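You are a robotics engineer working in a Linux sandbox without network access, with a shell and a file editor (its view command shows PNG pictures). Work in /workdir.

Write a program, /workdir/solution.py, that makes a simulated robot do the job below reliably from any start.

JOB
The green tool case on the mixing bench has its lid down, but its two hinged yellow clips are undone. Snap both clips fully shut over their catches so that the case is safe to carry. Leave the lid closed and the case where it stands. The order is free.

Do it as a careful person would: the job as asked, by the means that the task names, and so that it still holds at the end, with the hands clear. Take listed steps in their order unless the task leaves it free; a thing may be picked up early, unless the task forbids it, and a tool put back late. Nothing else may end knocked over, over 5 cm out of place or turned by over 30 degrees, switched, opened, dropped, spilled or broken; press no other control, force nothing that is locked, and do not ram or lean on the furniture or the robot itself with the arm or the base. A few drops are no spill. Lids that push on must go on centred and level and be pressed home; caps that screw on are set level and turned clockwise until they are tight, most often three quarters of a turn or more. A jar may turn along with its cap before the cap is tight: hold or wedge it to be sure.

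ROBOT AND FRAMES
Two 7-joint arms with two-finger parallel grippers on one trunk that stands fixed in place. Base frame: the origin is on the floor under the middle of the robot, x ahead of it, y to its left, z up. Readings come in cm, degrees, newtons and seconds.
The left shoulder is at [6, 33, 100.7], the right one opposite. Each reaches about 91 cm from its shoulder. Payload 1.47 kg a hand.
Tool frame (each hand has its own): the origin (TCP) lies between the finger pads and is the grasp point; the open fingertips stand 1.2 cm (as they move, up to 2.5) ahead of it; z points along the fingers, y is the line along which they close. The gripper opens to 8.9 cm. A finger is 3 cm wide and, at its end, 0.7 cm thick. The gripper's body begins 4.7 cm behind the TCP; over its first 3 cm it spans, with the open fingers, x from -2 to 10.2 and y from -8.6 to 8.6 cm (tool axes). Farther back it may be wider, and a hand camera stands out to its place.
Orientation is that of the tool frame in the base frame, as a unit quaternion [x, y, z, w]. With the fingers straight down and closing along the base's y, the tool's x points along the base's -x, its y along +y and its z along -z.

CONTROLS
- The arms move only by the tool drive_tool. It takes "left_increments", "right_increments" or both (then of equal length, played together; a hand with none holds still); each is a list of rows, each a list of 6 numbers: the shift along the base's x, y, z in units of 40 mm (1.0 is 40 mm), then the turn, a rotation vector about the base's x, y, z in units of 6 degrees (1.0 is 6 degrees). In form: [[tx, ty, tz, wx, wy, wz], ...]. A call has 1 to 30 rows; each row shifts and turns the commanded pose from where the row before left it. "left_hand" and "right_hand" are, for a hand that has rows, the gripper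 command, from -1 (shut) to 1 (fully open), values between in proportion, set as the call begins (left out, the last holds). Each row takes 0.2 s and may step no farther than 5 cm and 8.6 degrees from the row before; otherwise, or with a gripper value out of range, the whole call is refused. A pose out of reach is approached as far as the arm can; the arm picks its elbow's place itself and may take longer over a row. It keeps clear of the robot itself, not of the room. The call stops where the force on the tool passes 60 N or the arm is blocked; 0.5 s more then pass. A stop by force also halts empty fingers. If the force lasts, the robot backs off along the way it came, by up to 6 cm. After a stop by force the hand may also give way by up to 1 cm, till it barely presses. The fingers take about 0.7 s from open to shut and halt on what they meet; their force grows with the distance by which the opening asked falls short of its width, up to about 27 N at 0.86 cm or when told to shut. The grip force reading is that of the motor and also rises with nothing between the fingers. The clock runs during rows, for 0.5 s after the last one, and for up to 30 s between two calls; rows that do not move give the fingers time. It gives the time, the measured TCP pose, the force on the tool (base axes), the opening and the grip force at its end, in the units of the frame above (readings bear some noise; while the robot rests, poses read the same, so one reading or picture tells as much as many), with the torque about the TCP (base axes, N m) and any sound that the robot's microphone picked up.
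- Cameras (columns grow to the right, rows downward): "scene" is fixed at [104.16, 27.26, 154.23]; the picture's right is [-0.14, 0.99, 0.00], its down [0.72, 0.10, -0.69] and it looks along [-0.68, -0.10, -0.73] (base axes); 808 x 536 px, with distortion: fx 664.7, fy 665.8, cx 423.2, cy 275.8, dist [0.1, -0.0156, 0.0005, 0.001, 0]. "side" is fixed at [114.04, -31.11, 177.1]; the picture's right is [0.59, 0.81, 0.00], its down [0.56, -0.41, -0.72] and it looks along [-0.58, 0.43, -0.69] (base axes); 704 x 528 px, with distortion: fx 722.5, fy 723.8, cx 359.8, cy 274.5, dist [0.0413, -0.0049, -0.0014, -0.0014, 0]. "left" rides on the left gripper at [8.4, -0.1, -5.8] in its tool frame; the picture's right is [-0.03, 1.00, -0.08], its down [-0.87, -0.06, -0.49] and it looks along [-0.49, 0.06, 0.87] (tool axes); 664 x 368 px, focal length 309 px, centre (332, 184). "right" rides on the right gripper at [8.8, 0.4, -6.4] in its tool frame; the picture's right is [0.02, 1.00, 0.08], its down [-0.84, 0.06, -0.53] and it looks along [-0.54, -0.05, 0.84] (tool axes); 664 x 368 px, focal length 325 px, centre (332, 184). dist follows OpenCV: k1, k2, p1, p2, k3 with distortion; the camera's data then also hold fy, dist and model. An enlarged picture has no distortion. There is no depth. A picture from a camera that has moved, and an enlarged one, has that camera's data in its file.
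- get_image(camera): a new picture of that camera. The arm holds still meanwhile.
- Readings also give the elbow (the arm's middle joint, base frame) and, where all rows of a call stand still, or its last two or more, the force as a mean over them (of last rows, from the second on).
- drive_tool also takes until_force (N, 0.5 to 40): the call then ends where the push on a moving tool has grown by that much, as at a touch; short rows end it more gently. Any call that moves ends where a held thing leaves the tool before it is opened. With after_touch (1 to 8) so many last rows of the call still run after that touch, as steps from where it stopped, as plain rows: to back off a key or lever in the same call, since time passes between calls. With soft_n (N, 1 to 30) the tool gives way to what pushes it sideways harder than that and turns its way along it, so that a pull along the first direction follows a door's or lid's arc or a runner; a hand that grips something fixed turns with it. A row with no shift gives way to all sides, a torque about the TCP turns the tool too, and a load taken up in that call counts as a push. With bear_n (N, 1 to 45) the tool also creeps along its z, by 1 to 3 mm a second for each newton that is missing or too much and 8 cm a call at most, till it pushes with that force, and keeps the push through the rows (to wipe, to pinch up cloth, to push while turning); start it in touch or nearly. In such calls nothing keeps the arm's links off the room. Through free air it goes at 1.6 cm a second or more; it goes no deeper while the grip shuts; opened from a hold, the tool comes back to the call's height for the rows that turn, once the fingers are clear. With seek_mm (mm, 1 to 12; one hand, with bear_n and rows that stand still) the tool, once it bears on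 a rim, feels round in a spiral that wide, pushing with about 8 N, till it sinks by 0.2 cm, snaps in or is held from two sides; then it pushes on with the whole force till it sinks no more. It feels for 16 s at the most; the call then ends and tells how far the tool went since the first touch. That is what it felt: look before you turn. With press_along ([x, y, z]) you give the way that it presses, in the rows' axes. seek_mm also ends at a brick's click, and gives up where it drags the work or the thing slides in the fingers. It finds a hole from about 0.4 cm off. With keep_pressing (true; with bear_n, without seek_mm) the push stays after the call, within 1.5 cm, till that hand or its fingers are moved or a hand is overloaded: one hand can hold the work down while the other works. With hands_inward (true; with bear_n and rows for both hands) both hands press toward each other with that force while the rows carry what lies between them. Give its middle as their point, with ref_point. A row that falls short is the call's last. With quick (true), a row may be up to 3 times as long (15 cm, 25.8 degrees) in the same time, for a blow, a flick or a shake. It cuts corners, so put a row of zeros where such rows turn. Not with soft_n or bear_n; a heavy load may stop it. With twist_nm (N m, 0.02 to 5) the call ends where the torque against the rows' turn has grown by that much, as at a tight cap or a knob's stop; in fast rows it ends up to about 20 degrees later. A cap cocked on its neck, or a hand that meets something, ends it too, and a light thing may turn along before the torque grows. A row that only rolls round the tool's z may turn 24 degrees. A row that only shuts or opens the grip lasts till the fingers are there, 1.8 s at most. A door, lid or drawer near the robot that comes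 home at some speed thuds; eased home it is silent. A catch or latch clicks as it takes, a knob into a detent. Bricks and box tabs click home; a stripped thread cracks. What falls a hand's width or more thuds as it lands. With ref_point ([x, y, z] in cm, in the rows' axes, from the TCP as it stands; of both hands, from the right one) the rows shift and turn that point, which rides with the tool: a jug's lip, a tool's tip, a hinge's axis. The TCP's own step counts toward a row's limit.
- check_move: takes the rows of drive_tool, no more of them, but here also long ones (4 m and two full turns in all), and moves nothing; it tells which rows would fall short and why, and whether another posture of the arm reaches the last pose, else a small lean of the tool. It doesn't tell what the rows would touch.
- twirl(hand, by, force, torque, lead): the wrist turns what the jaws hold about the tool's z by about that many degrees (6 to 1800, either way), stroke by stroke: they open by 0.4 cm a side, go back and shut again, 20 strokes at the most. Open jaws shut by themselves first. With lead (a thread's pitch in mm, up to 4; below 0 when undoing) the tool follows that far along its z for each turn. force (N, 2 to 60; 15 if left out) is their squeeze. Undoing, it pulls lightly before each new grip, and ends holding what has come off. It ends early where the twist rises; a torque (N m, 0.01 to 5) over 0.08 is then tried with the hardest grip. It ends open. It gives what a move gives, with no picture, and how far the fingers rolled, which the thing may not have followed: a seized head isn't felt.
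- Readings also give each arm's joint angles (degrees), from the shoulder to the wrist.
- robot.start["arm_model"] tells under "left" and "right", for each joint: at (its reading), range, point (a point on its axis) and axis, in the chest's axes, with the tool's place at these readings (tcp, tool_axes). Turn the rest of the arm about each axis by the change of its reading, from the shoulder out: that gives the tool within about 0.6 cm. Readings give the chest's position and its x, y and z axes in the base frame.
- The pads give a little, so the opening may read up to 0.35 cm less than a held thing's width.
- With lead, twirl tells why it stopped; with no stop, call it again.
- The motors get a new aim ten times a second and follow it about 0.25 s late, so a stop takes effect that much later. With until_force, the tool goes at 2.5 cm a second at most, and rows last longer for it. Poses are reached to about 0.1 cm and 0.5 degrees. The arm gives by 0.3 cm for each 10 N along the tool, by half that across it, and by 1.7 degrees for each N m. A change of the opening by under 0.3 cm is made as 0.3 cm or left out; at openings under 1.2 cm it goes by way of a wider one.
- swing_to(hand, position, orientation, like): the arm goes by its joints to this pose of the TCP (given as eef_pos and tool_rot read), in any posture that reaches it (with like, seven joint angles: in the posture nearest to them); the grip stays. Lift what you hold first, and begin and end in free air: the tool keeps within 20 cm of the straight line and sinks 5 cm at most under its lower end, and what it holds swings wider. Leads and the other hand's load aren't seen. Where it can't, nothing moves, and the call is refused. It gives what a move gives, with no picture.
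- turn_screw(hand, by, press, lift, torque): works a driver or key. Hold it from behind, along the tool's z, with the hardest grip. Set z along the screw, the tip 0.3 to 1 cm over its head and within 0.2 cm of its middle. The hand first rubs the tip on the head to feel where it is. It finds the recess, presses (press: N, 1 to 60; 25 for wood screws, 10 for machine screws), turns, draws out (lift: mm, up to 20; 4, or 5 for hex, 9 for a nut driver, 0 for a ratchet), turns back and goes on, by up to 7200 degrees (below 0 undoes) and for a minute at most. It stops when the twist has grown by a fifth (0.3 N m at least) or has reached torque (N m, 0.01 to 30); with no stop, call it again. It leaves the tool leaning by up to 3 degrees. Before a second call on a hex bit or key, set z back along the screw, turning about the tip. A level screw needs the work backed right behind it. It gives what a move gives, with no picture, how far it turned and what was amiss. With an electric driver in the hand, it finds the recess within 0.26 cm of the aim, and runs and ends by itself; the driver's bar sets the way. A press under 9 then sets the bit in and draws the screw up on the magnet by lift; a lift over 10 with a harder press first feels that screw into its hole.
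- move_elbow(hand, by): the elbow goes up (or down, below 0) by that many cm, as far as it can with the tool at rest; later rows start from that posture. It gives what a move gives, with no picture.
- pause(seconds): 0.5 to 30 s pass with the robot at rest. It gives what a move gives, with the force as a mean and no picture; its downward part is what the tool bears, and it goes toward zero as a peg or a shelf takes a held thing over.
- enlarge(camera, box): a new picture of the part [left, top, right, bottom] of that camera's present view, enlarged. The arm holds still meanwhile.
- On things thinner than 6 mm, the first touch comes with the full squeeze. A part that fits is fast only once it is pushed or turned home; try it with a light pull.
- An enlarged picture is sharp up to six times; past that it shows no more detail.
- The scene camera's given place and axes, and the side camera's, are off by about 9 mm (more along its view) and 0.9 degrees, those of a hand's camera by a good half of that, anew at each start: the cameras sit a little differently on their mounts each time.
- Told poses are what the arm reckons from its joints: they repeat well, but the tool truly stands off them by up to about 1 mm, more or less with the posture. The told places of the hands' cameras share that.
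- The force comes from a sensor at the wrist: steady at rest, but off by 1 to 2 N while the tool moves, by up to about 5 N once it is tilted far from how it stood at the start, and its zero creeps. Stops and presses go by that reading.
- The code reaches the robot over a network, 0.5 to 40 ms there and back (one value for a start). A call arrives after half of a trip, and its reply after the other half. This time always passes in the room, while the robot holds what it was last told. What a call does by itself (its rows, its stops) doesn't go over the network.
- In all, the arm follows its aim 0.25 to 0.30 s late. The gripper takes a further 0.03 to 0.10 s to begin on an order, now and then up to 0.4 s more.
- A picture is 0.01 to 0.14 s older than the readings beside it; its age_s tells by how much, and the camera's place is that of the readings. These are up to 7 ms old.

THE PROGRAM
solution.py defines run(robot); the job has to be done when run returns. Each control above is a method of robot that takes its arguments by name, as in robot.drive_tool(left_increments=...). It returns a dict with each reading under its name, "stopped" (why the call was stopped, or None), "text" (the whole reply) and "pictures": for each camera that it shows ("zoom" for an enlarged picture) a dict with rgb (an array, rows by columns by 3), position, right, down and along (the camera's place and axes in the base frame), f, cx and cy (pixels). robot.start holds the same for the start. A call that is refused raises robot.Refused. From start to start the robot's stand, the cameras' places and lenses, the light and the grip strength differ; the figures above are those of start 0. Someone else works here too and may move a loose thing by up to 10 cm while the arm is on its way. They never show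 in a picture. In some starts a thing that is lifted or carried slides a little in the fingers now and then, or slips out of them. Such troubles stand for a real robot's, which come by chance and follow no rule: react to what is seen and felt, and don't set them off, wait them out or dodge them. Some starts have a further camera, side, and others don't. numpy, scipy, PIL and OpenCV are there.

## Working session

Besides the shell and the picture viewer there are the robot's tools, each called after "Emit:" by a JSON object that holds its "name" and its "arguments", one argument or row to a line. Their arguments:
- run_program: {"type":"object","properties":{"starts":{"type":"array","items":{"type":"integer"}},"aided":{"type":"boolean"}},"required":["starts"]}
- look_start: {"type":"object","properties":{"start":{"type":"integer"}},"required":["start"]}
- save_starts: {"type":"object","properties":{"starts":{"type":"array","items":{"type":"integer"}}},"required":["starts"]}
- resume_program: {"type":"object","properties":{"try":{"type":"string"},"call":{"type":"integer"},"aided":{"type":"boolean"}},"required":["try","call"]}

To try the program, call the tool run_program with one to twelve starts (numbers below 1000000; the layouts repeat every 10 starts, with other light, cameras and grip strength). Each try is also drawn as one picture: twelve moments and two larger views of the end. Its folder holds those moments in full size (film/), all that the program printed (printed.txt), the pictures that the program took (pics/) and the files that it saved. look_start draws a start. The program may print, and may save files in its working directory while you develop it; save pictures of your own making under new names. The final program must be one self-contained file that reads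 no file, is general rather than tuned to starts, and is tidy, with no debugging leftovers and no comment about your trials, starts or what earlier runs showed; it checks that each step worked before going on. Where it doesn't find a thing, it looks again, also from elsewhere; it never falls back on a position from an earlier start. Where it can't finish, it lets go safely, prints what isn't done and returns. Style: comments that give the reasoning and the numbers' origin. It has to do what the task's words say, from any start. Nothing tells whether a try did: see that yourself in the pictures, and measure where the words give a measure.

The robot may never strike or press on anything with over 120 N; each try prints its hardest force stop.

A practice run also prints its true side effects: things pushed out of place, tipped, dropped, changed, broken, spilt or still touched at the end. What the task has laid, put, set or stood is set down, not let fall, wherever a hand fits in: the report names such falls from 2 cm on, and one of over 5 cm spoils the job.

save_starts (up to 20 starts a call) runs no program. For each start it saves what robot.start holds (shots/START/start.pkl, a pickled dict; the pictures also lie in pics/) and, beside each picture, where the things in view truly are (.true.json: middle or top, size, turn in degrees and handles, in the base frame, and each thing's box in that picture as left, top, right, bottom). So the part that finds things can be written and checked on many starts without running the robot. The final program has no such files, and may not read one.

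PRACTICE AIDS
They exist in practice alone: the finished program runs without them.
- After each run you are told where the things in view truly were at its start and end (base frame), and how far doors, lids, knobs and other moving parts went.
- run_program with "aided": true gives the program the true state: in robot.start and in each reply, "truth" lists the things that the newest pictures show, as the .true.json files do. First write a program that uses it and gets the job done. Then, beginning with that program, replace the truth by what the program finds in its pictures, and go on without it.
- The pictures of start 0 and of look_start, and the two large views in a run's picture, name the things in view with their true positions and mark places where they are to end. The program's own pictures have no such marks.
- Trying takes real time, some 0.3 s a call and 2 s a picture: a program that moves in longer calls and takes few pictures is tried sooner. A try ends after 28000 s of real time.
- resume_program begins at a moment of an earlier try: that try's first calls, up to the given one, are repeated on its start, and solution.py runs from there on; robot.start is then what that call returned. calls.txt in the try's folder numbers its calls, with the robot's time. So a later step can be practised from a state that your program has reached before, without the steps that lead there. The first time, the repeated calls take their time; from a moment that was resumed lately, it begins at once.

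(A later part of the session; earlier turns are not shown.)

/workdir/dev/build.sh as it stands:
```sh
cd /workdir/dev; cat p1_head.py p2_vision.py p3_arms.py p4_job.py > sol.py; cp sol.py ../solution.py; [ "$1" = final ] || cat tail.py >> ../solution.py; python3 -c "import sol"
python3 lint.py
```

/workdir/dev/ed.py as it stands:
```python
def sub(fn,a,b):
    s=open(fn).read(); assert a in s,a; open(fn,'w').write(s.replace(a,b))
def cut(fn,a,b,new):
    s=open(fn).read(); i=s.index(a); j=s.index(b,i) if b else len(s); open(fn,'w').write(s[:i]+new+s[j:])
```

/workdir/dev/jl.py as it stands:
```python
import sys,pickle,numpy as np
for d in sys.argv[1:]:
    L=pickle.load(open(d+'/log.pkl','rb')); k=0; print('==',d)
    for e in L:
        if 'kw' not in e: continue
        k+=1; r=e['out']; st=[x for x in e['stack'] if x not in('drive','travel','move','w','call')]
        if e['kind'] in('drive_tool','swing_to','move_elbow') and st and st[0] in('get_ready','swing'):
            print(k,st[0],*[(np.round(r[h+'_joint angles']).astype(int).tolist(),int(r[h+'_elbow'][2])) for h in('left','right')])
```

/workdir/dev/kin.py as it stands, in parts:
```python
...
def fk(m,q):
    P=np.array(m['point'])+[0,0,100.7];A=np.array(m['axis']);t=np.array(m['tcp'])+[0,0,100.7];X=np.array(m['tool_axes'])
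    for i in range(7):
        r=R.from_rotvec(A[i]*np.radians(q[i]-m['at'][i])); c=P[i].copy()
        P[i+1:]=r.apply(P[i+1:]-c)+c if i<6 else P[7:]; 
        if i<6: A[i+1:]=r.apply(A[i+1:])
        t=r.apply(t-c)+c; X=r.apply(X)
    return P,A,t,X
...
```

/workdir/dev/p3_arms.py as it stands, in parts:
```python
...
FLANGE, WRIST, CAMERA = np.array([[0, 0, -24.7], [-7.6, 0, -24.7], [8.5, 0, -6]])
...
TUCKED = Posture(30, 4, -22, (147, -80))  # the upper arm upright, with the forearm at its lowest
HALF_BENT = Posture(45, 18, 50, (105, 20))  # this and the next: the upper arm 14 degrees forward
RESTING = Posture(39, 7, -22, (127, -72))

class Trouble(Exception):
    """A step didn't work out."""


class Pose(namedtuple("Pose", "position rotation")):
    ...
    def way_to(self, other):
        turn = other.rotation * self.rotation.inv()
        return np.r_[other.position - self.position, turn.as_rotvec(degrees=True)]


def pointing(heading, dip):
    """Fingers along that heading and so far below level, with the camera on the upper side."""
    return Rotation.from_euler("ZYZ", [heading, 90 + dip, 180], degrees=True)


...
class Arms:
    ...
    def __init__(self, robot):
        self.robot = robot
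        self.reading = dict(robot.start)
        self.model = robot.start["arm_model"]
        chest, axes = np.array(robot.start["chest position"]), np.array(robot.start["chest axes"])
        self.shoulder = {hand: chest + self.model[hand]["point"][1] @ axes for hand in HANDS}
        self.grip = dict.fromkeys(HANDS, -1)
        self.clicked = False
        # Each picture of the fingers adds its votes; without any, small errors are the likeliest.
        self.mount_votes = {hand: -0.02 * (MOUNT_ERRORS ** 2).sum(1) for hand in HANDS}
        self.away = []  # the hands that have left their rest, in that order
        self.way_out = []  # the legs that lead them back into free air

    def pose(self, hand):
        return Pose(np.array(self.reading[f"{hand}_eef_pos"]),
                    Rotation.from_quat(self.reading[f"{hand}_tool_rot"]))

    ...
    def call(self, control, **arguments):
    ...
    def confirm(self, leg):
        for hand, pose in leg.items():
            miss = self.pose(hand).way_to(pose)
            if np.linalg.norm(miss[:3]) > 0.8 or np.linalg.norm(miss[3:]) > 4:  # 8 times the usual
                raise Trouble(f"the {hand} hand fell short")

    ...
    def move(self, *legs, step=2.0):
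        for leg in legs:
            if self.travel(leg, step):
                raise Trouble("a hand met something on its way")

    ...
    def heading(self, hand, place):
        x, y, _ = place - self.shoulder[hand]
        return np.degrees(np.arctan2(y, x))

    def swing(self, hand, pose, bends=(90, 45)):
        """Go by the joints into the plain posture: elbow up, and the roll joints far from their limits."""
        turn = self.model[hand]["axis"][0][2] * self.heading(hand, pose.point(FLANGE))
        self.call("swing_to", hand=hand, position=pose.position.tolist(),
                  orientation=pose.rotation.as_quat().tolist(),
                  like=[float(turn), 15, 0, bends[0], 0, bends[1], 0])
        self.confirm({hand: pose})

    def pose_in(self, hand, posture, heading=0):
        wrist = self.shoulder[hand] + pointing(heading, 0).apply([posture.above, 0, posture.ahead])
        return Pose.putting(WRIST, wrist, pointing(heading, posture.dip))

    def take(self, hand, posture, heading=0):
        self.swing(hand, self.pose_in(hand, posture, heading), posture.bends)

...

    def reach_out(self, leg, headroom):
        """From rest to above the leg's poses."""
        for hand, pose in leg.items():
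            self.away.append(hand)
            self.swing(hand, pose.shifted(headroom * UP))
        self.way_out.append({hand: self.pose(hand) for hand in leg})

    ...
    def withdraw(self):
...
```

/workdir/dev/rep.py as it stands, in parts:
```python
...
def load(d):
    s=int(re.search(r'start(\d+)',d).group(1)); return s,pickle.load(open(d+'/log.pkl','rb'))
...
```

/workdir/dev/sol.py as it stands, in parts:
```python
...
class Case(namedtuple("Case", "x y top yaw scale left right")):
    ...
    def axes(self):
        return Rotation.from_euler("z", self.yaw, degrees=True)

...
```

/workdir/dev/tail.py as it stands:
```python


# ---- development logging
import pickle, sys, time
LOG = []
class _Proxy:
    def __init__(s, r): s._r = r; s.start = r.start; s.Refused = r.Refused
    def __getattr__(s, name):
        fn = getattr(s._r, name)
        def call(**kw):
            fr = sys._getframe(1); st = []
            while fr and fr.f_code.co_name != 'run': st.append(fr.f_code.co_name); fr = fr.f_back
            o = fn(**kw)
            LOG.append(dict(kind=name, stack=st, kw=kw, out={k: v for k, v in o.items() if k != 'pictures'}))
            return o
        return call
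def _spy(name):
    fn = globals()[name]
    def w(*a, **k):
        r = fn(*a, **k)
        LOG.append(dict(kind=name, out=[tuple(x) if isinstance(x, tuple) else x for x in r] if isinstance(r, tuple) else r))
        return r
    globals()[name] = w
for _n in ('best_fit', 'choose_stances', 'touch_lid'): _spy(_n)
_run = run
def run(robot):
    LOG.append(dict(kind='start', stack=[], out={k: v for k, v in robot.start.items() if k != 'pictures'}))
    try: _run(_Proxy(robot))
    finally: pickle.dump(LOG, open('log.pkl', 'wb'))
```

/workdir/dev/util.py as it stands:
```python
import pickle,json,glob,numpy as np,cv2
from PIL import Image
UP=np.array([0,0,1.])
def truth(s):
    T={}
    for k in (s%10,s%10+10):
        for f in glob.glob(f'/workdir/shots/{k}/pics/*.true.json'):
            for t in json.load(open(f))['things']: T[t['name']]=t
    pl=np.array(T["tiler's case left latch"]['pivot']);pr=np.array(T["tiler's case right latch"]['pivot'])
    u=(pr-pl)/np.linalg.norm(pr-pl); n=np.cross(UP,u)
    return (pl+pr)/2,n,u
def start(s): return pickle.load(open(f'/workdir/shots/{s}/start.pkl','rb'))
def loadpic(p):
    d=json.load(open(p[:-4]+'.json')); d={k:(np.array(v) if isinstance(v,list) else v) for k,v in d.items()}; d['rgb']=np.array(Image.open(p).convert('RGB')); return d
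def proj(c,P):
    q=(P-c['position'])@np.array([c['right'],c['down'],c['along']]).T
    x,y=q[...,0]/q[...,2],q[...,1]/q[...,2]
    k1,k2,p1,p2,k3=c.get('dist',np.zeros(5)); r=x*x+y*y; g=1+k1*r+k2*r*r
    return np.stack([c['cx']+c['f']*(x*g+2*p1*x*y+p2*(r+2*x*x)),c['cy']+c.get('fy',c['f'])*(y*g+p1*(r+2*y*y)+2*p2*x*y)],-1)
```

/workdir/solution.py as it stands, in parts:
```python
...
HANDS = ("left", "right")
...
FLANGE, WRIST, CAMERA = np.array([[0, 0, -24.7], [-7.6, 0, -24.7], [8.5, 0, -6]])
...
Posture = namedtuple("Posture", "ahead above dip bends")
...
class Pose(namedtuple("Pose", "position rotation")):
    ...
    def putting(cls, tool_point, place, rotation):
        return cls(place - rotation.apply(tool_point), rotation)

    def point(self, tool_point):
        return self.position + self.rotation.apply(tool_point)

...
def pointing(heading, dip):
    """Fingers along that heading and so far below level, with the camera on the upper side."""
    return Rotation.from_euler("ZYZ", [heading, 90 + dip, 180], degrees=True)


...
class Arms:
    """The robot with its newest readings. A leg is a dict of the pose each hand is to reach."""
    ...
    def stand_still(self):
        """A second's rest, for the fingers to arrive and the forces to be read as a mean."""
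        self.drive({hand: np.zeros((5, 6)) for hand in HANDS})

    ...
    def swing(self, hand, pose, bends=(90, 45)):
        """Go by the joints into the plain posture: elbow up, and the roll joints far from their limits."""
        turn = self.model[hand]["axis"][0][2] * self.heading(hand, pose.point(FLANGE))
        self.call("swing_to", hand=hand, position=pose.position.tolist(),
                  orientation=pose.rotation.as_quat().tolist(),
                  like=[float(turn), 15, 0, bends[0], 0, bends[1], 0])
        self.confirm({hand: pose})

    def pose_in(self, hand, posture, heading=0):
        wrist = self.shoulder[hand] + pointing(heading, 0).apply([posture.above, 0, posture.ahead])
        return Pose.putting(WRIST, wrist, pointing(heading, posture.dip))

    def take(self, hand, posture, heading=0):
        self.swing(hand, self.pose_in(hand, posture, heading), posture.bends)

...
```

Emit:
{"name": "run_program", "arguments": {
  "starts": [10,3],
  "aided": true
}}

```text
start 10: the program ran to its end; ended at 19 s after 15 calls; force stops 0; side effects: board lifter mast is still touched; picture: runs/025_start10/film.png
truly, at the start (base frame, cm): tiler's case left latch middle [55.6, 23.4, 91.1], turned to 80.0 degrees (shut 0.0, open 80.0); tiler's case right latch middle [75.3, 18.0, 91.1], turned to 80.0 degrees (shut 0.0, open 80.0); mixing scale tare button middle [41.3, 54.1, 87.9], slid to -0.0 (shut 0.0, open 0.2); tiler's case lid middle [69.2, 34.4, 95.5], turned to -0.0 degrees (shut 0.0, open 105.0); tiler's case middle [69.3, 34.6, 89.4], turned -15.0 degrees; mixing scale middle [40.0, 64.2, 86.9], turned -25.0 degrees
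truly, at the end (base frame, cm): tiler's case left latch middle [55.6, 23.4, 91.1], turned to 80.0 degrees (shut 0.0, open 80.0); tiler's case right latch middle [75.3, 18.0, 91.1], turned to 80.0 degrees (shut 0.0, open 80.0); mixing scale tare button middle [41.3, 54.1, 87.9], slid to -0.0 (shut 0.0, open 0.2); tiler's case lid middle [69.2, 34.4, 95.5], turned to -0.0 degrees (shut 0.0, open 105.0); mug middle [92.3, -13.1, 80.8], turned -42.0 degrees; tiler's case middle [69.3, 34.6, 89.4], turned -15.0 degrees; mixing scale middle [40.0, 64.2, 86.9], turned -25.0 degrees
truly, parts that move: tiler's case left latch turns from 0 (shut) to 80 (open) degrees: 80 at the start, 80 to 80 on the way, 80 at the end; tiler's case right latch turns from 0 (shut) to 80 (open) degrees: 80 at the start, 80 to 80 on the way, 80 at the end; mixing scale tare button slides from 0 (shut) to 2 (open) mm: -0 at the start, -0 to -0 on the way, -0 at the end; tiler's case lid turns from 0 (shut) to 105 (open) degrees: -0 at the start, -0 to -0 on the way, -0 at the end
HALF 33 ok [35, 12, -2, 107, 1, 21, -1] []
rest 0 it found no way ther
HALF 33 ok [35, 12, -2, 107, 1, 21, -1] []
rest 33 it found no way ther
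HALF 33 ok [35, 12, -2, 107, 1, 21, -1] []
tuck 0 it found no way ther
HALF 33 ok [35, 12, -2, 107, 1, 21, -1] []
half 0 ok [2, 12, -3, 106, 2, 22, -2] []
HALF 33 ok [35, 12, -2, 107, 1, 22, 0] []
far 0 it found no way ther
HALF 33 ok [35, 12, -2, 106, 1, 22, -1] []
level 0 ok [61, 61, -99, 123, -24, -62, 80] []
HALF 33 ok [39, 12, -6, 107, 2, 21, -1] []
low 0

start 3: the program ran to its end; ended at 22 s after 15 calls; force stops 0; side effects: none; picture: runs/025_start3/film.png
truly, at the start (base frame, cm): tiler's case left latch middle [59.7, -2.3, 90.9], turned to 80.0 degrees (shut 0.0, open 80.0); tiler's case right latch middle [59.8, -22.7, 90.9], turned to 80.0 degrees (shut 0.0, open 80.0); mixing scale tare button middle [61.7, 12.3, 87.7], slid to -0.0 (shut 0.0, open 0.2); mixing scale middle [70.2, 17.9, 86.7], turned -89.0 degrees
truly, at the end (base frame, cm): tiler's case left latch middle [59.7, -2.3, 90.9], turned to 80.0 degrees (shut 0.0, open 80.0); tiler's case right latch middle [59.8, -22.7, 90.9], turned to 80.0 degrees (shut 0.0, open 80.0); tiler's case lid middle [73.9, -12.4, 95.2], turned to -0.0 degrees (shut 0.0, open 105.0); mixing scale tare button middle [61.7, 12.3, 87.7], slid to -0.0 (shut 0.0, open 0.2); tiler's case middle [74.1, -12.4, 89.2], turned -90.0 degrees; mixing scale middle [70.2, 17.9, 86.7], turned -89.0 degrees
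truly, parts that move: tiler's case left latch turns from 0 (shut) to 80 (open) degrees: 80 at the start, 80 to 80 on the way, 80 at the end; tiler's case right latch turns from 0 (shut) to 80 (open) degrees: 80 at the start, 80 to 80 on the way, 80 at the end; mixing scale tare button slides from 0 (shut) to 2 (open) mm: -0 at the start, -0 to -0 on the way, -0 at the end; tiler's case lid turns from 0 (shut) to 105 (open) degrees: -0 at the start, -0 to -0 on the way, -0 at the end
HALF 33 ok [38, 12, -5, 107, 2, 21, -2] []
rest 0 it found no way ther
HALF 33 ok [38, 12, -5, 107, 2, 21, -2] []
rest 33 it found no way ther
HALF 33 ok [38, 12, -5, 107, 2, 21, -2] []
tuck 0 it found no way ther
HALF 33 ok [38, 12, -5, 107, 2, 21, -2] []
half 0 ok [2, 12, -2, 107, 2, 21, -2] []
HALF 33 ok [36, 12, -3, 106, 1, 22, 0] []
far 0 it found no way ther
HALF 33 ok [35, 12, -2, 107, 1, 21, 0] []
level 0 ok [61, 61, -99, 123, -24, -62, 80] []
HALF 33 ok [38, 12, -5, 107, 2, 21, -2] []
low 0 ok [-77, -40, 70, 137, -175, 56, -144] []
```

```bash
cd /workdir/dev; python3 jl.py ../runs/019_start2 ../runs/020_start6 ../runs/022_start12 | sed 's/[(),]//g; s/  */ /g'
```

```text
== ../runs/019_start2
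2 get_ready [41 -4 13 94 1 90 -63] 130 [-63 -30 26 114 12 93 141] 128
3 get_ready [54 2 2 104 176 5 -177] 129 [-63 -30 26 114 12 93 141] 128
4 swing [59 9 -66 126 -15 -31 20] 129 [-63 -30 26 114 12 93 141] 128
5 get_ready [59 9 -66 126 -15 -31 20] 129 [-46 -27 15 114 6 92 77] 129
6 get_ready [59 9 -66 126 -15 -31 20] 129 [-137 -26 90 121 -39 -38 58] 126
7 swing [59 9 -66 126 -15 -31 20] 129 [-14 4 15 126 2 -31 -2] 129
8 swing [59 9 -66 126 -15 -31 20] 129 [-41 -23 -1 97 0 98 1] 129
14 swing [59 9 -66 126 -15 -31 20] 129 [60 9 -68 125 -17 -31 21] 129
15 swing [59 9 -66 126 -15 -31 20] 129 [-45 -76 60 141 2 82 77] 110
66 swing [59 9 -66 126 -15 -31 20] 129 [-19 4 21 126 3 -30 -4] 129
67 swing [59 9 -66 126 -15 -31 20] 129 [-48 -70 -57 143 4 82 -83] 113
80 swing [60 42 6 75 -33 -2 29] 118 [-55 -32 -9 136 7 88 -6] 128
138 swing [-1 4 1 126 1 -30 -1] 129 [-46 -72 -58 144 3 82 -81] 112
139 swing [-1 4 1 126 1 -30 -1] 129 [-1 4 1 126 1 -30 -1] 129
== ../runs/020_start6
1 get_ready [39 -12 9 94 2 98 -67] 130 [81 -51 -40 118 -31 103 -135] 122
2 get_ready [51 2 -2 103 177 5 -177] 129 [81 -51 -40 118 -31 103 -135] 122
3 swing [58 9 -65 125 -16 -31 20] 129 [81 -51 -40 118 -31 103 -135] 122
4 get_ready [58 8 -65 126 -16 -31 20] 129 [61 -40 -32 119 -20 96 -80] 125
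5 get_ready [58 8 -65 126 -16 -31 20] 129 [126 -11 -109 125 20 -31 -26] 129
6 swing [58 8 -65 126 -16 -31 20] 129 [3 4 -3 126 -1 -30 1] 129
7 swing [58 8 -65 126 -16 -31 20] 129 [16 -22 1 112 0 55 0] 129
13 swing [58 8 -65 126 -16 -31 20] 129 [60 9 -67 125 -16 -31 21] 129
14 swing [58 8 -65 126 -16 -31 20] 129 [-5 4 5 126 0 -30 0] 129
15 swing [58 8 -65 126 -16 -31 20] 129 [-20 32 41 76 16 36 -47] 123
16 swing [-8 -16 56 122 -34 33 65] 129 [-20 32 41 76 16 36 -47] 123
46 swing [59 9 -66 125 -16 -31 21] 129 [-20 32 41 76 16 36 -47] 123
47 swing [59 9 -66 126 -16 -31 20] 129 [60 9 -67 126 -15 -31 20] 129
== ../runs/022_start12
1 get_ready [44 -4 9 88 1 96 -63] 130 [-58 -42 26 122 17 97 144] 125
2 get_ready [112 2 -60 148 0 -81 2] 129 [-58 -42 26 122 17 97 144] 125
3 swing [40 1 -40 148 0 -81 1] 129 [-58 -42 26 122 17 97 144] 125
4 get_ready [40 1 -40 148 0 -81 1] 129 [-37 -37 14 122 8 94 83] 127
5 get_ready [40 1 -40 148 0 -81 1] 129 [-119 -60 76 148 -1 -81 66] 116
6 swing [40 1 -40 148 0 -81 1] 129 [-8 1 8 148 0 -81 0] 129
7 swing [40 1 -40 148 0 -81 1] 129 [-42 -23 -1 98 0 96 0] 129
13 swing [40 1 -40 148 0 -81 1] 129 [-3 -13 -34 115 16 48 -42] 130
14 swing [59 16 13 114 3 -9 -7] 127 [-3 -13 -34 116 16 48 -43] 130
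57 swing [98 -26 -87 148 0 -81 -28] 127 [-4 -13 -33 115 17 48 -43] 130
58 swing [98 -26 -87 148 0 -81 -28] 127 [-49 -71 -59 145 3 82 -84] 112
80 swing [60 41 5 76 -34 -3 30] 119 [-53 -29 -10 137 7 85 -6] 128
116 swing [3 1 -3 148 0 -81 0] 129 [-47 -73 -60 145 1 82 -82] 111
```

```bash
cd /workdir/dev; sh build.sh final; cat >> ../solution.py <<'E'

def run(robot):
    a=Arms(robot); rng=np.random.default_rng(0); res={}
    a.stand_still()
    C={-40:Posture(41,11,0,(118,-40)),-30:Posture(41,11,10,(118,-30)),-20:Posture(43,15,12,(110,-20)),-5:Posture(45,20,20,(102,-5))}
    for h in HANDS:
        with suppress(Trouble): a.take(h,C[-5])
    for h in HANDS:
        for i in range(8):
            ah,ab,dp=[(45,28,50),(30,38,80),(54,22,35),(24,36,90)][i%4]; hd=rng.uniform(-10,40)*(1 if h=='right' else -1)
            p=a.pose_in(h,Posture(ah,ab,dp,0),hd); p=Pose.putting(WRIST,p.point(WRIST),pointing(hd+rng.uniform(-50,50),dp))
            for k,c in C.items():
                try: a.swing(h,p)
                except Trouble: res.setdefault(k,[]).append('-'); continue
                try: a.take(h,c); r='%d/%d/%d'%tuple(np.array(a.reading[h+'_joint angles'])[[0,1,4]])
                except Trouble: r='NO'
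                res.setdefault(k,[]).append(r)
    for k,v in res.items(): print(k,*v)
E
```

```text
(no output)
```

Emit:
{"name": "run_program", "arguments": {
  "starts": [3],
  "aided": true
}}

```text
start 3: the program ran to its end; ended at 387 s after 131 calls; force stops 0; side effects: none; picture: runs/026_start3/film.png
truly, at the start (base frame, cm): tiler's case left latch middle [59.7, -2.3, 90.9], turned to 80.0 degrees (shut 0.0, open 80.0); tiler's case right latch middle [59.8, -22.7, 90.9], turned to 80.0 degrees (shut 0.0, open 80.0); mixing scale tare button middle [61.7, 12.3, 87.7], slid to -0.0 (shut 0.0, open 0.2); mixing scale middle [70.2, 17.9, 86.7], turned -89.0 degrees
truly, at the end (base frame, cm): tiler's case left latch middle [59.7, -2.3, 90.9], turned to 80.0 degrees (shut 0.0, open 80.0); tiler's case right latch middle [59.8, -22.7, 90.9], turned to 80.0 degrees (shut 0.0, open 80.0); paddle mixer head middle [98.3, 50.0, 123.8], turned to 60.0 degrees (shut 0.0, open 60.0); tiler's case lid middle [73.9, -12.4, 95.2], turned to -0.0 degrees (shut 0.0, open 105.0); mixing scale middle [70.2, 17.9, 86.7], turned -89.0 degrees; orange sponge middle [96.7, -37.1, 87.8]; tiler's case middle [74.1, -12.4, 89.2], turned -90.0 degrees; paint pot middle [101.4, -18.8, 91.3], turned 26.0 degrees; mixing scale tare button middle [61.7, 12.3, 87.7], slid to -0.0 (shut 0.0, open 0.2); plaster pot middle [102.8, 17.6, 90.3], turned 37.0 degrees
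truly, parts that move: tiler's case left latch turns from 0 (shut) to 80 (open) degrees: 80 at the start, 80 to 80 on the way, 80 at the end; tiler's case right latch turns from 0 (shut) to 80 (open) degrees: 80 at the start, 80 to 80 on the way, 80 at the end; mixing scale tare button slides from 0 (shut) to 2 (open) mm: -0 at the start, -0 to -0 on the way, -0 at the end; paddle mixer head turns from 0 (shut) to 60 (open) degrees: 60 at the start, 60 to 60 on the way, 60 at the end; tiler's case lid turns from 0 (shut) to 105 (open) degrees: -0 at the start, -0 to -0 on the way, -0 at the end; kettle switch turns from 0 (shut) to 14 (open) degrees: 0 at the start, 0 to 0 on the way, 0 at the end
-40 58/57/-30 58/57/-30 58/56/-30 59/57/-30 59/57/-30 58/57/-30 58/57/-30 58/57/-30 58/57/-30 58/57/-30 58/57/-30 58/57/-30 58/57/-31 58/57/-30 58/57/-30 58/56/-30
-30 55/58/-43 56/58/-43 47/17/-22 56/59/-43 56/58/-43 39/14/-16 -35/13/14 55/58/-43 55/58/-43 55/58/-43 47/17/-20 56/58/-43 56/58/-43 46/16/-22 56/58/-43 55/58/-43
-20 2/10/-1 -1/10/0 2/10/-2 3/10/-3 3/10/-3 1/10/0 1/10/-1 1/10/0 2/10/-2 4/10/-3 2/10/0 0/10/-1 6/10/-4 1/10/-2 -1/10/0 3/10/0
-5 2/11/2 0/11/2 -1/11/1 0/11/0 0/11/0 1/11/0 1/11/5 1/11/4 0/11/0 0/10/-4 0/11/-1 0/10/0 0/11/0 0/11/2 0/10/2 -1/10/1
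```

```bash
cd /workdir/dev; python3 - <<'E'
from util import *
from kin import fk
f=lambda v,k=0:' '.join('%.*f'%(k,x) for x in np.ravel(v))
m=start(0)['arm_model']['right']
for q in([0,10,0,112,0,-20,0],[0,15,0,108,0,-15,0],[0,14,0,108,0,-10,0],[0,14,0,105,0,0,0],[0,14,0,100,0,20,0],[0,15,0,90,0,45,0]):
    P,A,t,X=fk(m,q); a=A[4]*np.sign(A[4]@(P[4]-P[3])); print(q,'knee',f(P[4]-34.25*a,1),'wrist',f(P[4]-P[1],1),'tcp',f(t,1))
for s in range(10):
    T={}
    for k in range(s,100,10):
        for fn in glob.glob(f'/workdir/shots/{k}/pics/*.true.json'):
            for t in json.load(open(fn))['things']: T[t['name']]=t
    for d in glob.glob(f'/workdir/runs/0[12]*_start*{s}/log.pkl'):
        for e in pickle.load(open(d,'rb')):
            if isinstance(e['out'],dict):
                for t in e['out'].get('truth') or []: T.setdefault(t['name'],t)
    print(s,'case',f(T["tiler's case lid"]['centre']),[(n[:18],f(t['centre']),f(t.get('handles',[[]])[0])) for n,t in T.items() if (t['centre'][2]>98) and np.hypot(*t['centre'][:2])<130])
E
```

```text
[0, 10, 0, 112, 0, -20, 0] knee 20.4 -33.0 135.2 wrist 43.4 0.0 16.4 tcp 75.1 -33.0 119.4
[0, 15, 0, 108, 0, -15, 0] knee 22.9 -33.0 134.1 wrist 45.6 0.0 14.8 tcp 77.4 -33.0 115.1
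[0, 14, 0, 108, 0, -10, 0] knee 22.3 -33.0 134.4 wrist 45.3 0.0 15.6 tcp 77.1 -33.0 114.1
[0, 14, 0, 105, 0, 0, 0] knee 21.9 -33.0 134.6 wrist 45.9 0.0 17.3 tcp 77.2 -33.0 112.7
[0, 14, 0, 100, 0, 20, 0] knee 21.3 -33.0 134.9 wrist 46.6 0.0 20.3 tcp 75.7 -33.0 109.3
[0, 15, 0, 90, 0, 45, 0] knee 20.7 -33.0 135.1 wrist 47.7 0.0 25.6 tcp 72.7 -33.0 108.7
0 case 69 34 96 []
1 case 68 -18 96 []
2 case 36 -60 95 [('paddle mixer head', '104 -34 123', '99 -27 138')]
3 case 74 -12 95 []
4 case 68 -0 96 [('kettle lid', '95 -64 98', '94 -62 100')]
5 case 80 10 95 [('paddle mixer plug', '73 73 106', ''), ('paddle mixer head', '52 76 124', '46 70 138')]
6 case 70 -16 95 []
7 case 69 -8 94 []
8 case 65 -5 95 []
9 case 50 -44 95 []
```

```bash
cd /workdir/dev; python3 - <<'E'
from ed import *
cut('p3_arms.py','HALF_BENT = ','\n\nclass Trouble','''RESTING = Posture(45, 15, 20, (108, -13))  # the upper arm 14 degrees forward, much as at work
''')
cut('p3_arms.py','    def take(self','    def reach_out(self','''    def take(self, hand, posture):
        self.swing(hand, self.pose_in(hand, posture), posture.bends)

    def get_ready(self):
        """Bring the arms to rest while keeping their elbows low: things may hang over the robot."""
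        for hand in HANDS:
            (place, rotation), shoulder = self.pose(hand), self.shoulder[hand]
            (turn, lean, *_, roll), axes = self.model[hand]["at"], np.array(self.model[hand]["axis"])
            # Ease the first and the last joint away from their limits, where an arm raises its elbow.
            unwind = Rotation.from_rotvec((np.clip(turn, -100, 100) - turn) * axes[0], degrees=True)
            unroll = Rotation.from_rotvec(-roll / 2 * axes[6], degrees=True)
            eased = Pose(shoulder + unwind.apply(place - shoulder), unwind * unroll * rotation)
            with suppress(Trouble):  # the last swing finishes what these steps leave
                self.move({hand: eased})
                if lean < 0:  # the elbow has to pass over the shoulder, so tuck it in first
                    self.move({hand: self.pose_in(hand, TUCKED, self.heading(hand, eased.position))})
                    self.take(hand, TUCKED)
            self.away.append(hand)
            self.withdraw()

''')
sub('tail.py','''            o = fn(**kw)
''','''            try: o = fn(**kw)
            except s.Refused as e: print('[refused]', name, kw.get('hand'), st[2:5], str(e)[:40]); raise
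            for k in o:
                if 'leant' in k: print('[%s]' % k, st[3:6])
''')
E
sh build.sh
```

```text
(no output)
```

Emit:
{"name": "run_program", "arguments": {
  "starts": [0,40,50,100],
  "aided": true
}}

```text
start 0: the program ran to its end; ended at 316 s after 177 calls; force stops 0; side effects: board lifter mast is still touched; picture: runs/027_start0/film.png
truly, at the start (base frame, cm): tiler's case left latch middle [55.6, 23.4, 91.1], turned to 80.0 degrees (shut 0.0, open 80.0); tiler's case right latch middle [75.3, 18.0, 91.1], turned to 80.0 degrees (shut 0.0, open 80.0); mixing scale tare button middle [41.3, 54.1, 87.9], slid to -0.0 (shut 0.0, open 0.2); tiler's case lid middle [69.2, 34.4, 95.5], turned to -0.0 degrees (shut 0.0, open 105.0); mixing scale middle [40.0, 64.2, 86.9], turned -25.0 degrees; tiler's case middle [69.3, 34.6, 89.4], turned -15.0 degrees
truly, at the end (base frame, cm): tiler's case left latch middle [56.0, 24.9, 92.6], turned to 6.6 degrees (shut 0.0, open 80.0); tiler's case right latch middle [75.3, 18.0, 91.1], turned to 80.0 degrees (shut 0.0, open 80.0); tiler's case lid middle [69.2, 34.3, 95.5], turned to -0.0 degrees (shut 0.0, open 105.0); tiler's case middle [69.3, 34.5, 89.4], turned -15.0 degrees; paint pot middle [87.0, 53.5, 91.5], turned 30.0 degrees; orange sponge middle [98.0, 40.6, 88.0]; primer pot middle [72.7, 61.2, 91.0], turned 14.0 degrees
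truly, parts that move: tiler's case left latch turns from 0 (shut) to 80 (open) degrees: 80 at the start, 5.4 to 80 on the way, 6.6 at the end; tiler's case right latch turns from 0 (shut) to 80 (open) degrees: 80 at the start, 80 to 80 on the way, 80 at the end; mixing scale tare button slides from 0 (shut) to 2 (open) mm: -0 at the start, -0 to -0 on the way, -0 at the end; tiler's case lid turns from 0 (shut) to 105 (open) degrees: -0 at the start, -0 to -0 on the way, -0 at the end
steer', 'pin_and_twist', 'shut_by_twisting']
[the right forearm leant on something, up to 8 N] ['steer', 'pin_and_twist', 'shut_by_twisting']
[the right forearm leant on something, up to 8 N] ['steer', 'pin_and_twist', 'shut_by_twisting']
[the right forearm leant on something, up to 8 N] ['steer', 'pin_and_twist', 'shut_by_twisting']
[the right forearm leant on something, up to 8 N] ['steer', 'pin_and_twist', 'shut_by_twisting']
[the right forearm leant on something, up to 8 N] ['steer', 'pin_and_twist', 'shut_by_twisting']
[the right forearm leant on something, up to 9 N] ['steer', 'pin_and_twist', 'shut_by_twisting']
[the right forearm leant on something, up to 12 N] ['let_go', 'shut_by_twisting', 'shut']
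[the right forearm leant on something, up to 13 N] ['let_go', 'shut_by_twisting', 'shut']
The left clip: a finger slipped on the lid.
[the right forearm leant on something, up to 10 N] ['move', 'withdraw', 'shut']
[the right forearm leant on something, up to 6 N] ['move', 'withdraw', 'shut']
[the right forearm leant on something, up to 6 N] ['move', 'withdraw', 'shut']
[the right forearm leant on something, up to 14 N] ['withdraw', 'shut']
[the right forearm leant on something, up to 15 N] ['choose_stances', 'w', 'shut_by_squeezing']
[the right forearm leant on something, up to 55 N] ['choose_stances', 'w', 'shut_by_squeezing']
The right clip: the right hand fell short.
[the right forearm leant on something, up to 53 N] ['withdraw', 'shut']
[the right forearm leant on something, up to 11 N] ['withdraw', 'shut']
[the right forearm leant on something, up to 12 N] ['choose_stances', 'w', 'shut_by_squeezing']
[the right forearm leant on something, up to 53 N] ['choose_stances', 'w', 'shut_by_squeezing']
The right clip: the right hand fell short.
[the right forearm leant on something, up to 56 N] ['withdraw', 'shut']
[the right forearm leant on something, up to 10 N] ['withdraw', 'shut']
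The right clip: no hand can stand over it.
[the right forearm leant on something, up to 11 N] ['choose_stances', 'w', 'shut_by_squeezing']
[the right forearm leant on something, up to 59 N] ['choose_stances', 'w', 'shut_by_squeezing']
The right clip: the right hand fell short.
[the right forearm leant on something, up to 56 N] ['withdraw', 'shut']
[the right forearm leant on something, up to 10 N] ['withdraw', 'shut']
The right clip: no hand can stand over it.
The right clip: no hand can stand over it.
NOT DONE: the left clip isn't shut.
NOT DONE: the right clip isn't shut.

start 40: the program ran to its end; ended at 331 s after 182 calls; force stops 0; side effects: none; picture: runs/027_start40/film.png
truly, at the start (base frame, cm): tiler's case left latch middle [55.6, 23.4, 91.1], turned to 80.0 degrees (shut 0.0, open 80.0); tiler's case right latch middle [75.3, 18.0, 91.1], turned to 80.0 degrees (shut 0.0, open 80.0); mixing scale tare button middle [41.3, 54.1, 87.9], slid to -0.0 (shut 0.0, open 0.2); tiler's case lid middle [69.2, 34.4, 95.5], turned to -0.0 degrees (shut 0.0, open 105.0); tiler's case middle [69.3, 34.6, 89.4], turned -15.0 degrees; mixing scale middle [40.0, 64.2, 86.9], turned -25.0 degrees
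truly, at the end (base frame, cm): tiler's case left latch middle [56.1, 25.1, 92.6], turned to 0.0 degrees (shut 0.0, open 80.0); tiler's case right latch middle [75.3, 18.0, 91.1], turned to 80.0 degrees (shut 0.0, open 80.0); tiler's case lid middle [69.2, 34.4, 95.5], turned to -0.0 degrees (shut 0.0, open 105.0); tiler's case middle [69.3, 34.6, 89.4], turned -15.0 degrees; paint pot middle [87.0, 53.5, 91.5], turned 30.0 degrees; orange sponge middle [98.0, 40.6, 88.0]; primer pot middle [72.7, 61.2, 91.0], turned 14.0 degrees
truly, parts that move: tiler's case left latch turns from 0 (shut) to 80 (open) degrees: 80 at the start, -0 to 80 on the way, 0 at the end; tiler's case right latch turns from 0 (shut) to 80 (open) degrees: 80 at the start, 80 to 80 on the way, 80 at the end; mixing scale tare button slides from 0 (shut) to 2 (open) mm: -0 at the start, -0 to -0 on the way, -0 at the end; tiler's case lid turns from 0 (shut) to 105 (open) degrees: -0 at the start, -0 to -0 on the way, -0 at the end
[the right forearm leant on something, up to 18 N] ['move', 'get_ready']
[the right forearm leant on something, up to 52 N] ['withdraw', 'get_ready']
[the right forearm leant on something, up to 51 N] ['choose_stances', 'w', 'shut_by_squeezing']
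The left clip: the right hand fell short.
[the right forearm leant on something, up to 59 N] ['withdraw', 'shut']
[the right forearm leant on something, up to 41 N] ['choose_stances', 'w', 'shut_by_squeezing']
The left clip: the right hand fell short.
[the right forearm leant on something, up to 61 N] ['withdraw', 'shut']
The left clip: a finger slipped on the lid.
[the right forearm leant on something, up to 62 N] ['choose_stances', 'w', 'shut_by_squeezing']
The left clip: the right hand fell short.
[the right forearm leant on something, up to 48 N] ['withdraw', 'shut']
The left clip: a finger slipped on the lid.
[the right forearm leant on something, up to 47 N] ['choose_stances', 'w', 'shut_by_squeezing']
The right clip: the right hand fell short.
[the right forearm leant on something, up to 62 N] ['withdraw', 'shut']
[the right forearm leant on something, up to 53 N] ['choose_stances', 'w', 'shut_by_squeezing']
The right clip: the right hand fell short.
[the right forearm leant on something, up to 29 N] ['withdraw', 'shut']
The right clip: no hand can stand over it.
[the right forearm leant on something, up to 34 N] ['choose_stances', 'w', 'shut_by_squeezing']
The right clip: the right hand fell short.
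[the right forearm leant on something, up to 32 N] ['withdraw', 'shut']
The right clip: no hand can stand over it.
The right clip: no hand can stand over it.
The left clip is shut.
NOT DONE: the right clip isn't shut.

start 50: the program ran to its end; ended at 207 s after 121 calls; force stops 0; side effects: none; picture: runs/027_start50/film.png
truly, at the start (base frame, cm): tiler's case left latch middle [55.6, 23.4, 91.1], turned to 80.0 degrees (shut 0.0, open 80.0); tiler's case right latch middle [75.3, 18.0, 91.1], turned to 80.0 degrees (shut 0.0, open 80.0); mixing scale tare button middle [41.3, 54.1, 87.9], slid to -0.0 (shut 0.0, open 0.2); tiler's case lid middle [69.2, 34.4, 95.5], turned to -0.0 degrees (shut 0.0, open 105.0); tiler's case middle [69.3, 34.6, 89.4], turned -15.0 degrees; mixing scale middle [40.0, 64.2, 86.9], turned -25.0 degrees
truly, at the end (base frame, cm): tiler's case left latch middle [56.2, 24.7, 92.6], turned to 0.0 degrees (shut 0.0, open 80.0); tiler's case right latch middle [75.9, 19.5, 92.6], turned to 0.0 degrees (shut 0.0, open 80.0); tiler's case lid middle [69.2, 34.1, 95.5], turned to -0.0 degrees (shut 0.0, open 105.0); tiler's case middle [69.3, 34.3, 89.4], turned -15.0 degrees; paint pot middle [87.0, 53.5, 91.5], turned 30.0 degrees; orange sponge middle [98.0, 40.6, 88.0]; primer pot middle [72.7, 61.2, 91.0], turned 14.0 degrees; mug middle [92.3, -13.1, 80.8], turned -42.0 degrees
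truly, parts that move: tiler's case left latch turns from 0 (shut) to 80 (open) degrees: 80 at the start, -0 to 80 on the way, 0 at the end; tiler's case right latch turns from 0 (shut) to 80 (open) degrees: 80 at the start, -0 to 80 on the way, 0 at the end; mixing scale tare button slides from 0 (shut) to 2 (open) mm: -0 at the start, -0 to -0 on the way, -0 at the end; tiler's case lid turns from 0 (shut) to 105 (open) degrees: -0 at the start, -0 to -0 on the way, -0 at the end
The left clip is shut.
The right clip is shut.

start 100: the program ran to its end; ended at 183 s after 105 calls; force stops 0; side effects: none; picture: runs/027_start100/film.png
truly, at the start (base frame, cm): tiler's case left latch middle [55.6, 23.4, 91.1], turned to 80.0 degrees (shut 0.0, open 80.0); tiler's case right latch middle [75.3, 18.0, 91.1], turned to 80.0 degrees (shut 0.0, open 80.0); mixing scale tare button middle [41.3, 54.1, 87.9], slid to -0.0 (shut 0.0, open 0.2); tiler's case lid middle [69.2, 34.4, 95.5], turned to -0.0 degrees (shut 0.0, open 105.0); tiler's case middle [69.3, 34.6, 89.4], turned -15.0 degrees; mixing scale middle [40.0, 64.2, 86.9], turned -25.0 degrees
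truly, at the end (base frame, cm): tiler's case left latch middle [56.1, 24.9, 92.6], turned to 0.0 degrees (shut 0.0, open 80.0); tiler's case right latch middle [75.8, 19.6, 92.6], turned to 0.0 degrees (shut 0.0, open 80.0); tiler's case lid middle [69.2, 34.2, 95.5], turned to -0.0 degrees (shut 0.0, open 105.0); tiler's case middle [69.2, 34.4, 89.4], turned -15.0 degrees; paint pot middle [87.0, 53.6, 91.5], turned 30.0 degrees; orange sponge middle [98.0, 40.6, 88.0]; primer pot middle [72.7, 61.2, 91.0], turned 14.0 degrees; mug middle [92.3, -13.1, 80.8], turned -42.0 degrees
truly, parts that move: tiler's case left latch turns from 0 (shut) to 80 (open) degrees: 80 at the start, -0 to 80 on the way, 0 at the end; tiler's case right latch turns from 0 (shut) to 80 (open) degrees: 80 at the start, -0 to 80 on the way, 0 at the end; mixing scale tare button slides from 0 (shut) to 2 (open) mm: -0 at the start, -0 to -0 on the way, -0 at the end; tiler's case lid turns from 0 (shut) to 105 (open) degrees: -0 at the start, -0 to -0 on the way, -0 at the end
The left clip is shut.
The right clip is shut.
```

```bash
cd /workdir/dev; for s in 0 40; do python3 jl.py ../runs/027_start$s | sed 's/[(),]//g; s/  */ /g; s/\[[^]]*\] [0-9]* //' | sed -n '5,14p'; head -5 ../runs/027_start$s/printed.txt; done; python3 jl.py ../runs/022_start15 ../runs/022_start25 | sed 's/[(),]//g; s/  */ /g; s/\[[^]]*\] [0-9]* //' | grep -E '^(3|4|5|6|13|14) '
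```

```text
4 swing [148 -54 -63 99 -49 106 -99] 119
5 get_ready [101 -56 -62 99 -50 107 -49] 119
6 get_ready [57 -58 -60 141 -61 14 -13] 118
7 swing [46 -45 -48 135 -46 9 -11] 123
8 swing [46 -45 -48 135 -46 9 -11] 123
14 swing [46 -45 -48 135 -46 9 -11] 123
15 swing [46 -45 -48 135 -46 9 -12] 123
16 swing [46 -45 -48 135 -46 9 -11] 123
17 swing [45 -45 -48 135 -46 9 -10] 123
18 swing [45 -45 -48 135 -46 9 -10] 124
[the right forearm leant on something, up to 61 N] ['move', 'get_ready']
[the right forearm leant on something, up to 98 N] ['withdraw', 'get_ready']
[the right forearm leant on something, up to 53 N] ['look_down_on', 'find_case']
[the right forearm leant on something, up to 64 N] ['choose_stances', 'w', 'shut_by_squeezing']
The left clip: the right hand fell short.
4 swing [141 -49 -59 96 -43 109 -103] 121
5 get_ready [100 -49 -59 96 -43 109 -52] 121
6 get_ready [95 -43 -61 97 -38 105 -56] 123
7 swing [92 -43 -61 100 -37 100 -55] 123
8 swing [92 -43 -61 100 -37 100 -55] 123
14 swing [92 -43 -61 100 -37 100 -55] 123
15 swing [92 -43 -61 100 -37 100 -55] 123
16 swing [90 -42 -59 100 -36 98 -54] 124
17 swing [88 -42 -60 103 -35 95 -53] 124
18 swing [88 -42 -60 103 -35 95 -53] 124
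[the right forearm leant on something, up to 18 N] ['move', 'get_ready']
[the right forearm leant on something, up to 52 N] ['withdraw', 'get_ready']
[the right forearm leant on something, up to 51 N] ['choose_stances', 'w', 'shut_by_squeezing']
The left clip: the right hand fell short.
[the right forearm leant on something, up to 59 N] ['withdraw', 'shut']
3 swing [40 -21 -6 120 -2 80 -145] 129
4 get_ready [29 -21 3 120 1 80 -76] 129
5 get_ready [142 -75 -72 148 0 -81 -83] 109
6 swing [72 73 -107 148 0 -81 81] 110
13 swing [72 73 -107 148 0 -81 81] 110
14 swing [49 2 -9 118 -47 19 58] 129
3 swing [39 -18 -4 108 -1 89 -145] 130
4 get_ready [28 -18 5 108 1 90 -75] 130
5 get_ready [143 -74 -72 148 0 -81 -81] 110
6 swing [6 1 -6 148 0 -81 0] 129
13 swing [6 1 -6 148 0 -81 0] 129
14 swing [61 6 -21 108 -22 29 36] 129
```

```bash
cd /workdir/dev; python3 - <<'E'
from ed import *
cut('p3_arms.py','    def get_ready(self','    def reach_out(self','''    def tuck(self, hand):
        """Fold the arm where it stands, in stages: on a long way its elbow would drift upward."""
        tucked = self.pose_in(hand, TUCKED, self.heading(hand, self.pose(hand).position))
        for stages_left in (4, 3, 2, 1):
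            rise = self.reading[f"{hand}_elbow"][2] - self.robot.start[f"{hand}_elbow"][2]
            if rise > 1:
                self.call("move_elbow", hand=hand, by=-rise)
            self.move({hand: self.pose(hand).toward(tucked, 1 / stages_left)})
        self.take(hand, TUCKED)

    def get_ready(self):
        """Bring the arms to rest while keeping their forearms low: things may hang over the robot."""
        for hand in HANDS:
            place, rotation = self.pose(hand)
            _, lean, *_, roll = self.model[hand]["at"]
            # Half of the roll comes first, so that the last joint turns away from its limit.
            unroll = Rotation.from_rotvec(-roll / 2 * np.array(self.model[hand]["axis"][6]), degrees=True)
            with suppress(Trouble):  # the swing to rest finishes what these steps leave
                self.move({hand: Pose(place, unroll * rotation)})
                if lean < 0:  # the elbow has to pass over the shoulder
                    self.tuck(hand)
            self.away.append(hand)
            self.withdraw()

''')
sub('p3_arms.py','''turn.as_rotvec(degrees=True)]

''','''turn.as_rotvec(degrees=True)]

    def toward(self, other, share):
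        way = share * self.way_to(other)
        return Pose(self.position + way[:3], Rotation.from_rotvec(way[3:], degrees=True) * self.rotation)

''')
cut('p3_arms.py','''        turn = self.model[hand]["axis"][0][2]''','''    def pose_in''','''        if self.snags[hand] >= 2:
            raise Trouble(f"the {hand} arm is hemmed in")
        turn = self.model[hand]["axis"][0][2] * self.heading(hand, pose.point(FLANGE))
        reply = self.call("swing_to", hand=hand, position=pose.position.tolist(),
                          orientation=pose.rotation.as_quat().tolist(),
                          like=[float(turn), 15, 0, bends[0], 0, bends[1], 0])
        if reply["stopped"]:
            self.snags[hand] += 1
            self.call("move_elbow", hand=hand, by=-6)  # duck: the raised elbow is the likeliest to snag
        self.confirm({hand: pose})

''')
sub('p3_arms.py','''        self.away = []''','''        self.snags = dict.fromkeys(HANDS, 0)  # how often an arm has met something in a swing
        self.away = []''')
E
sh build.sh
```

```text
(no output)
```

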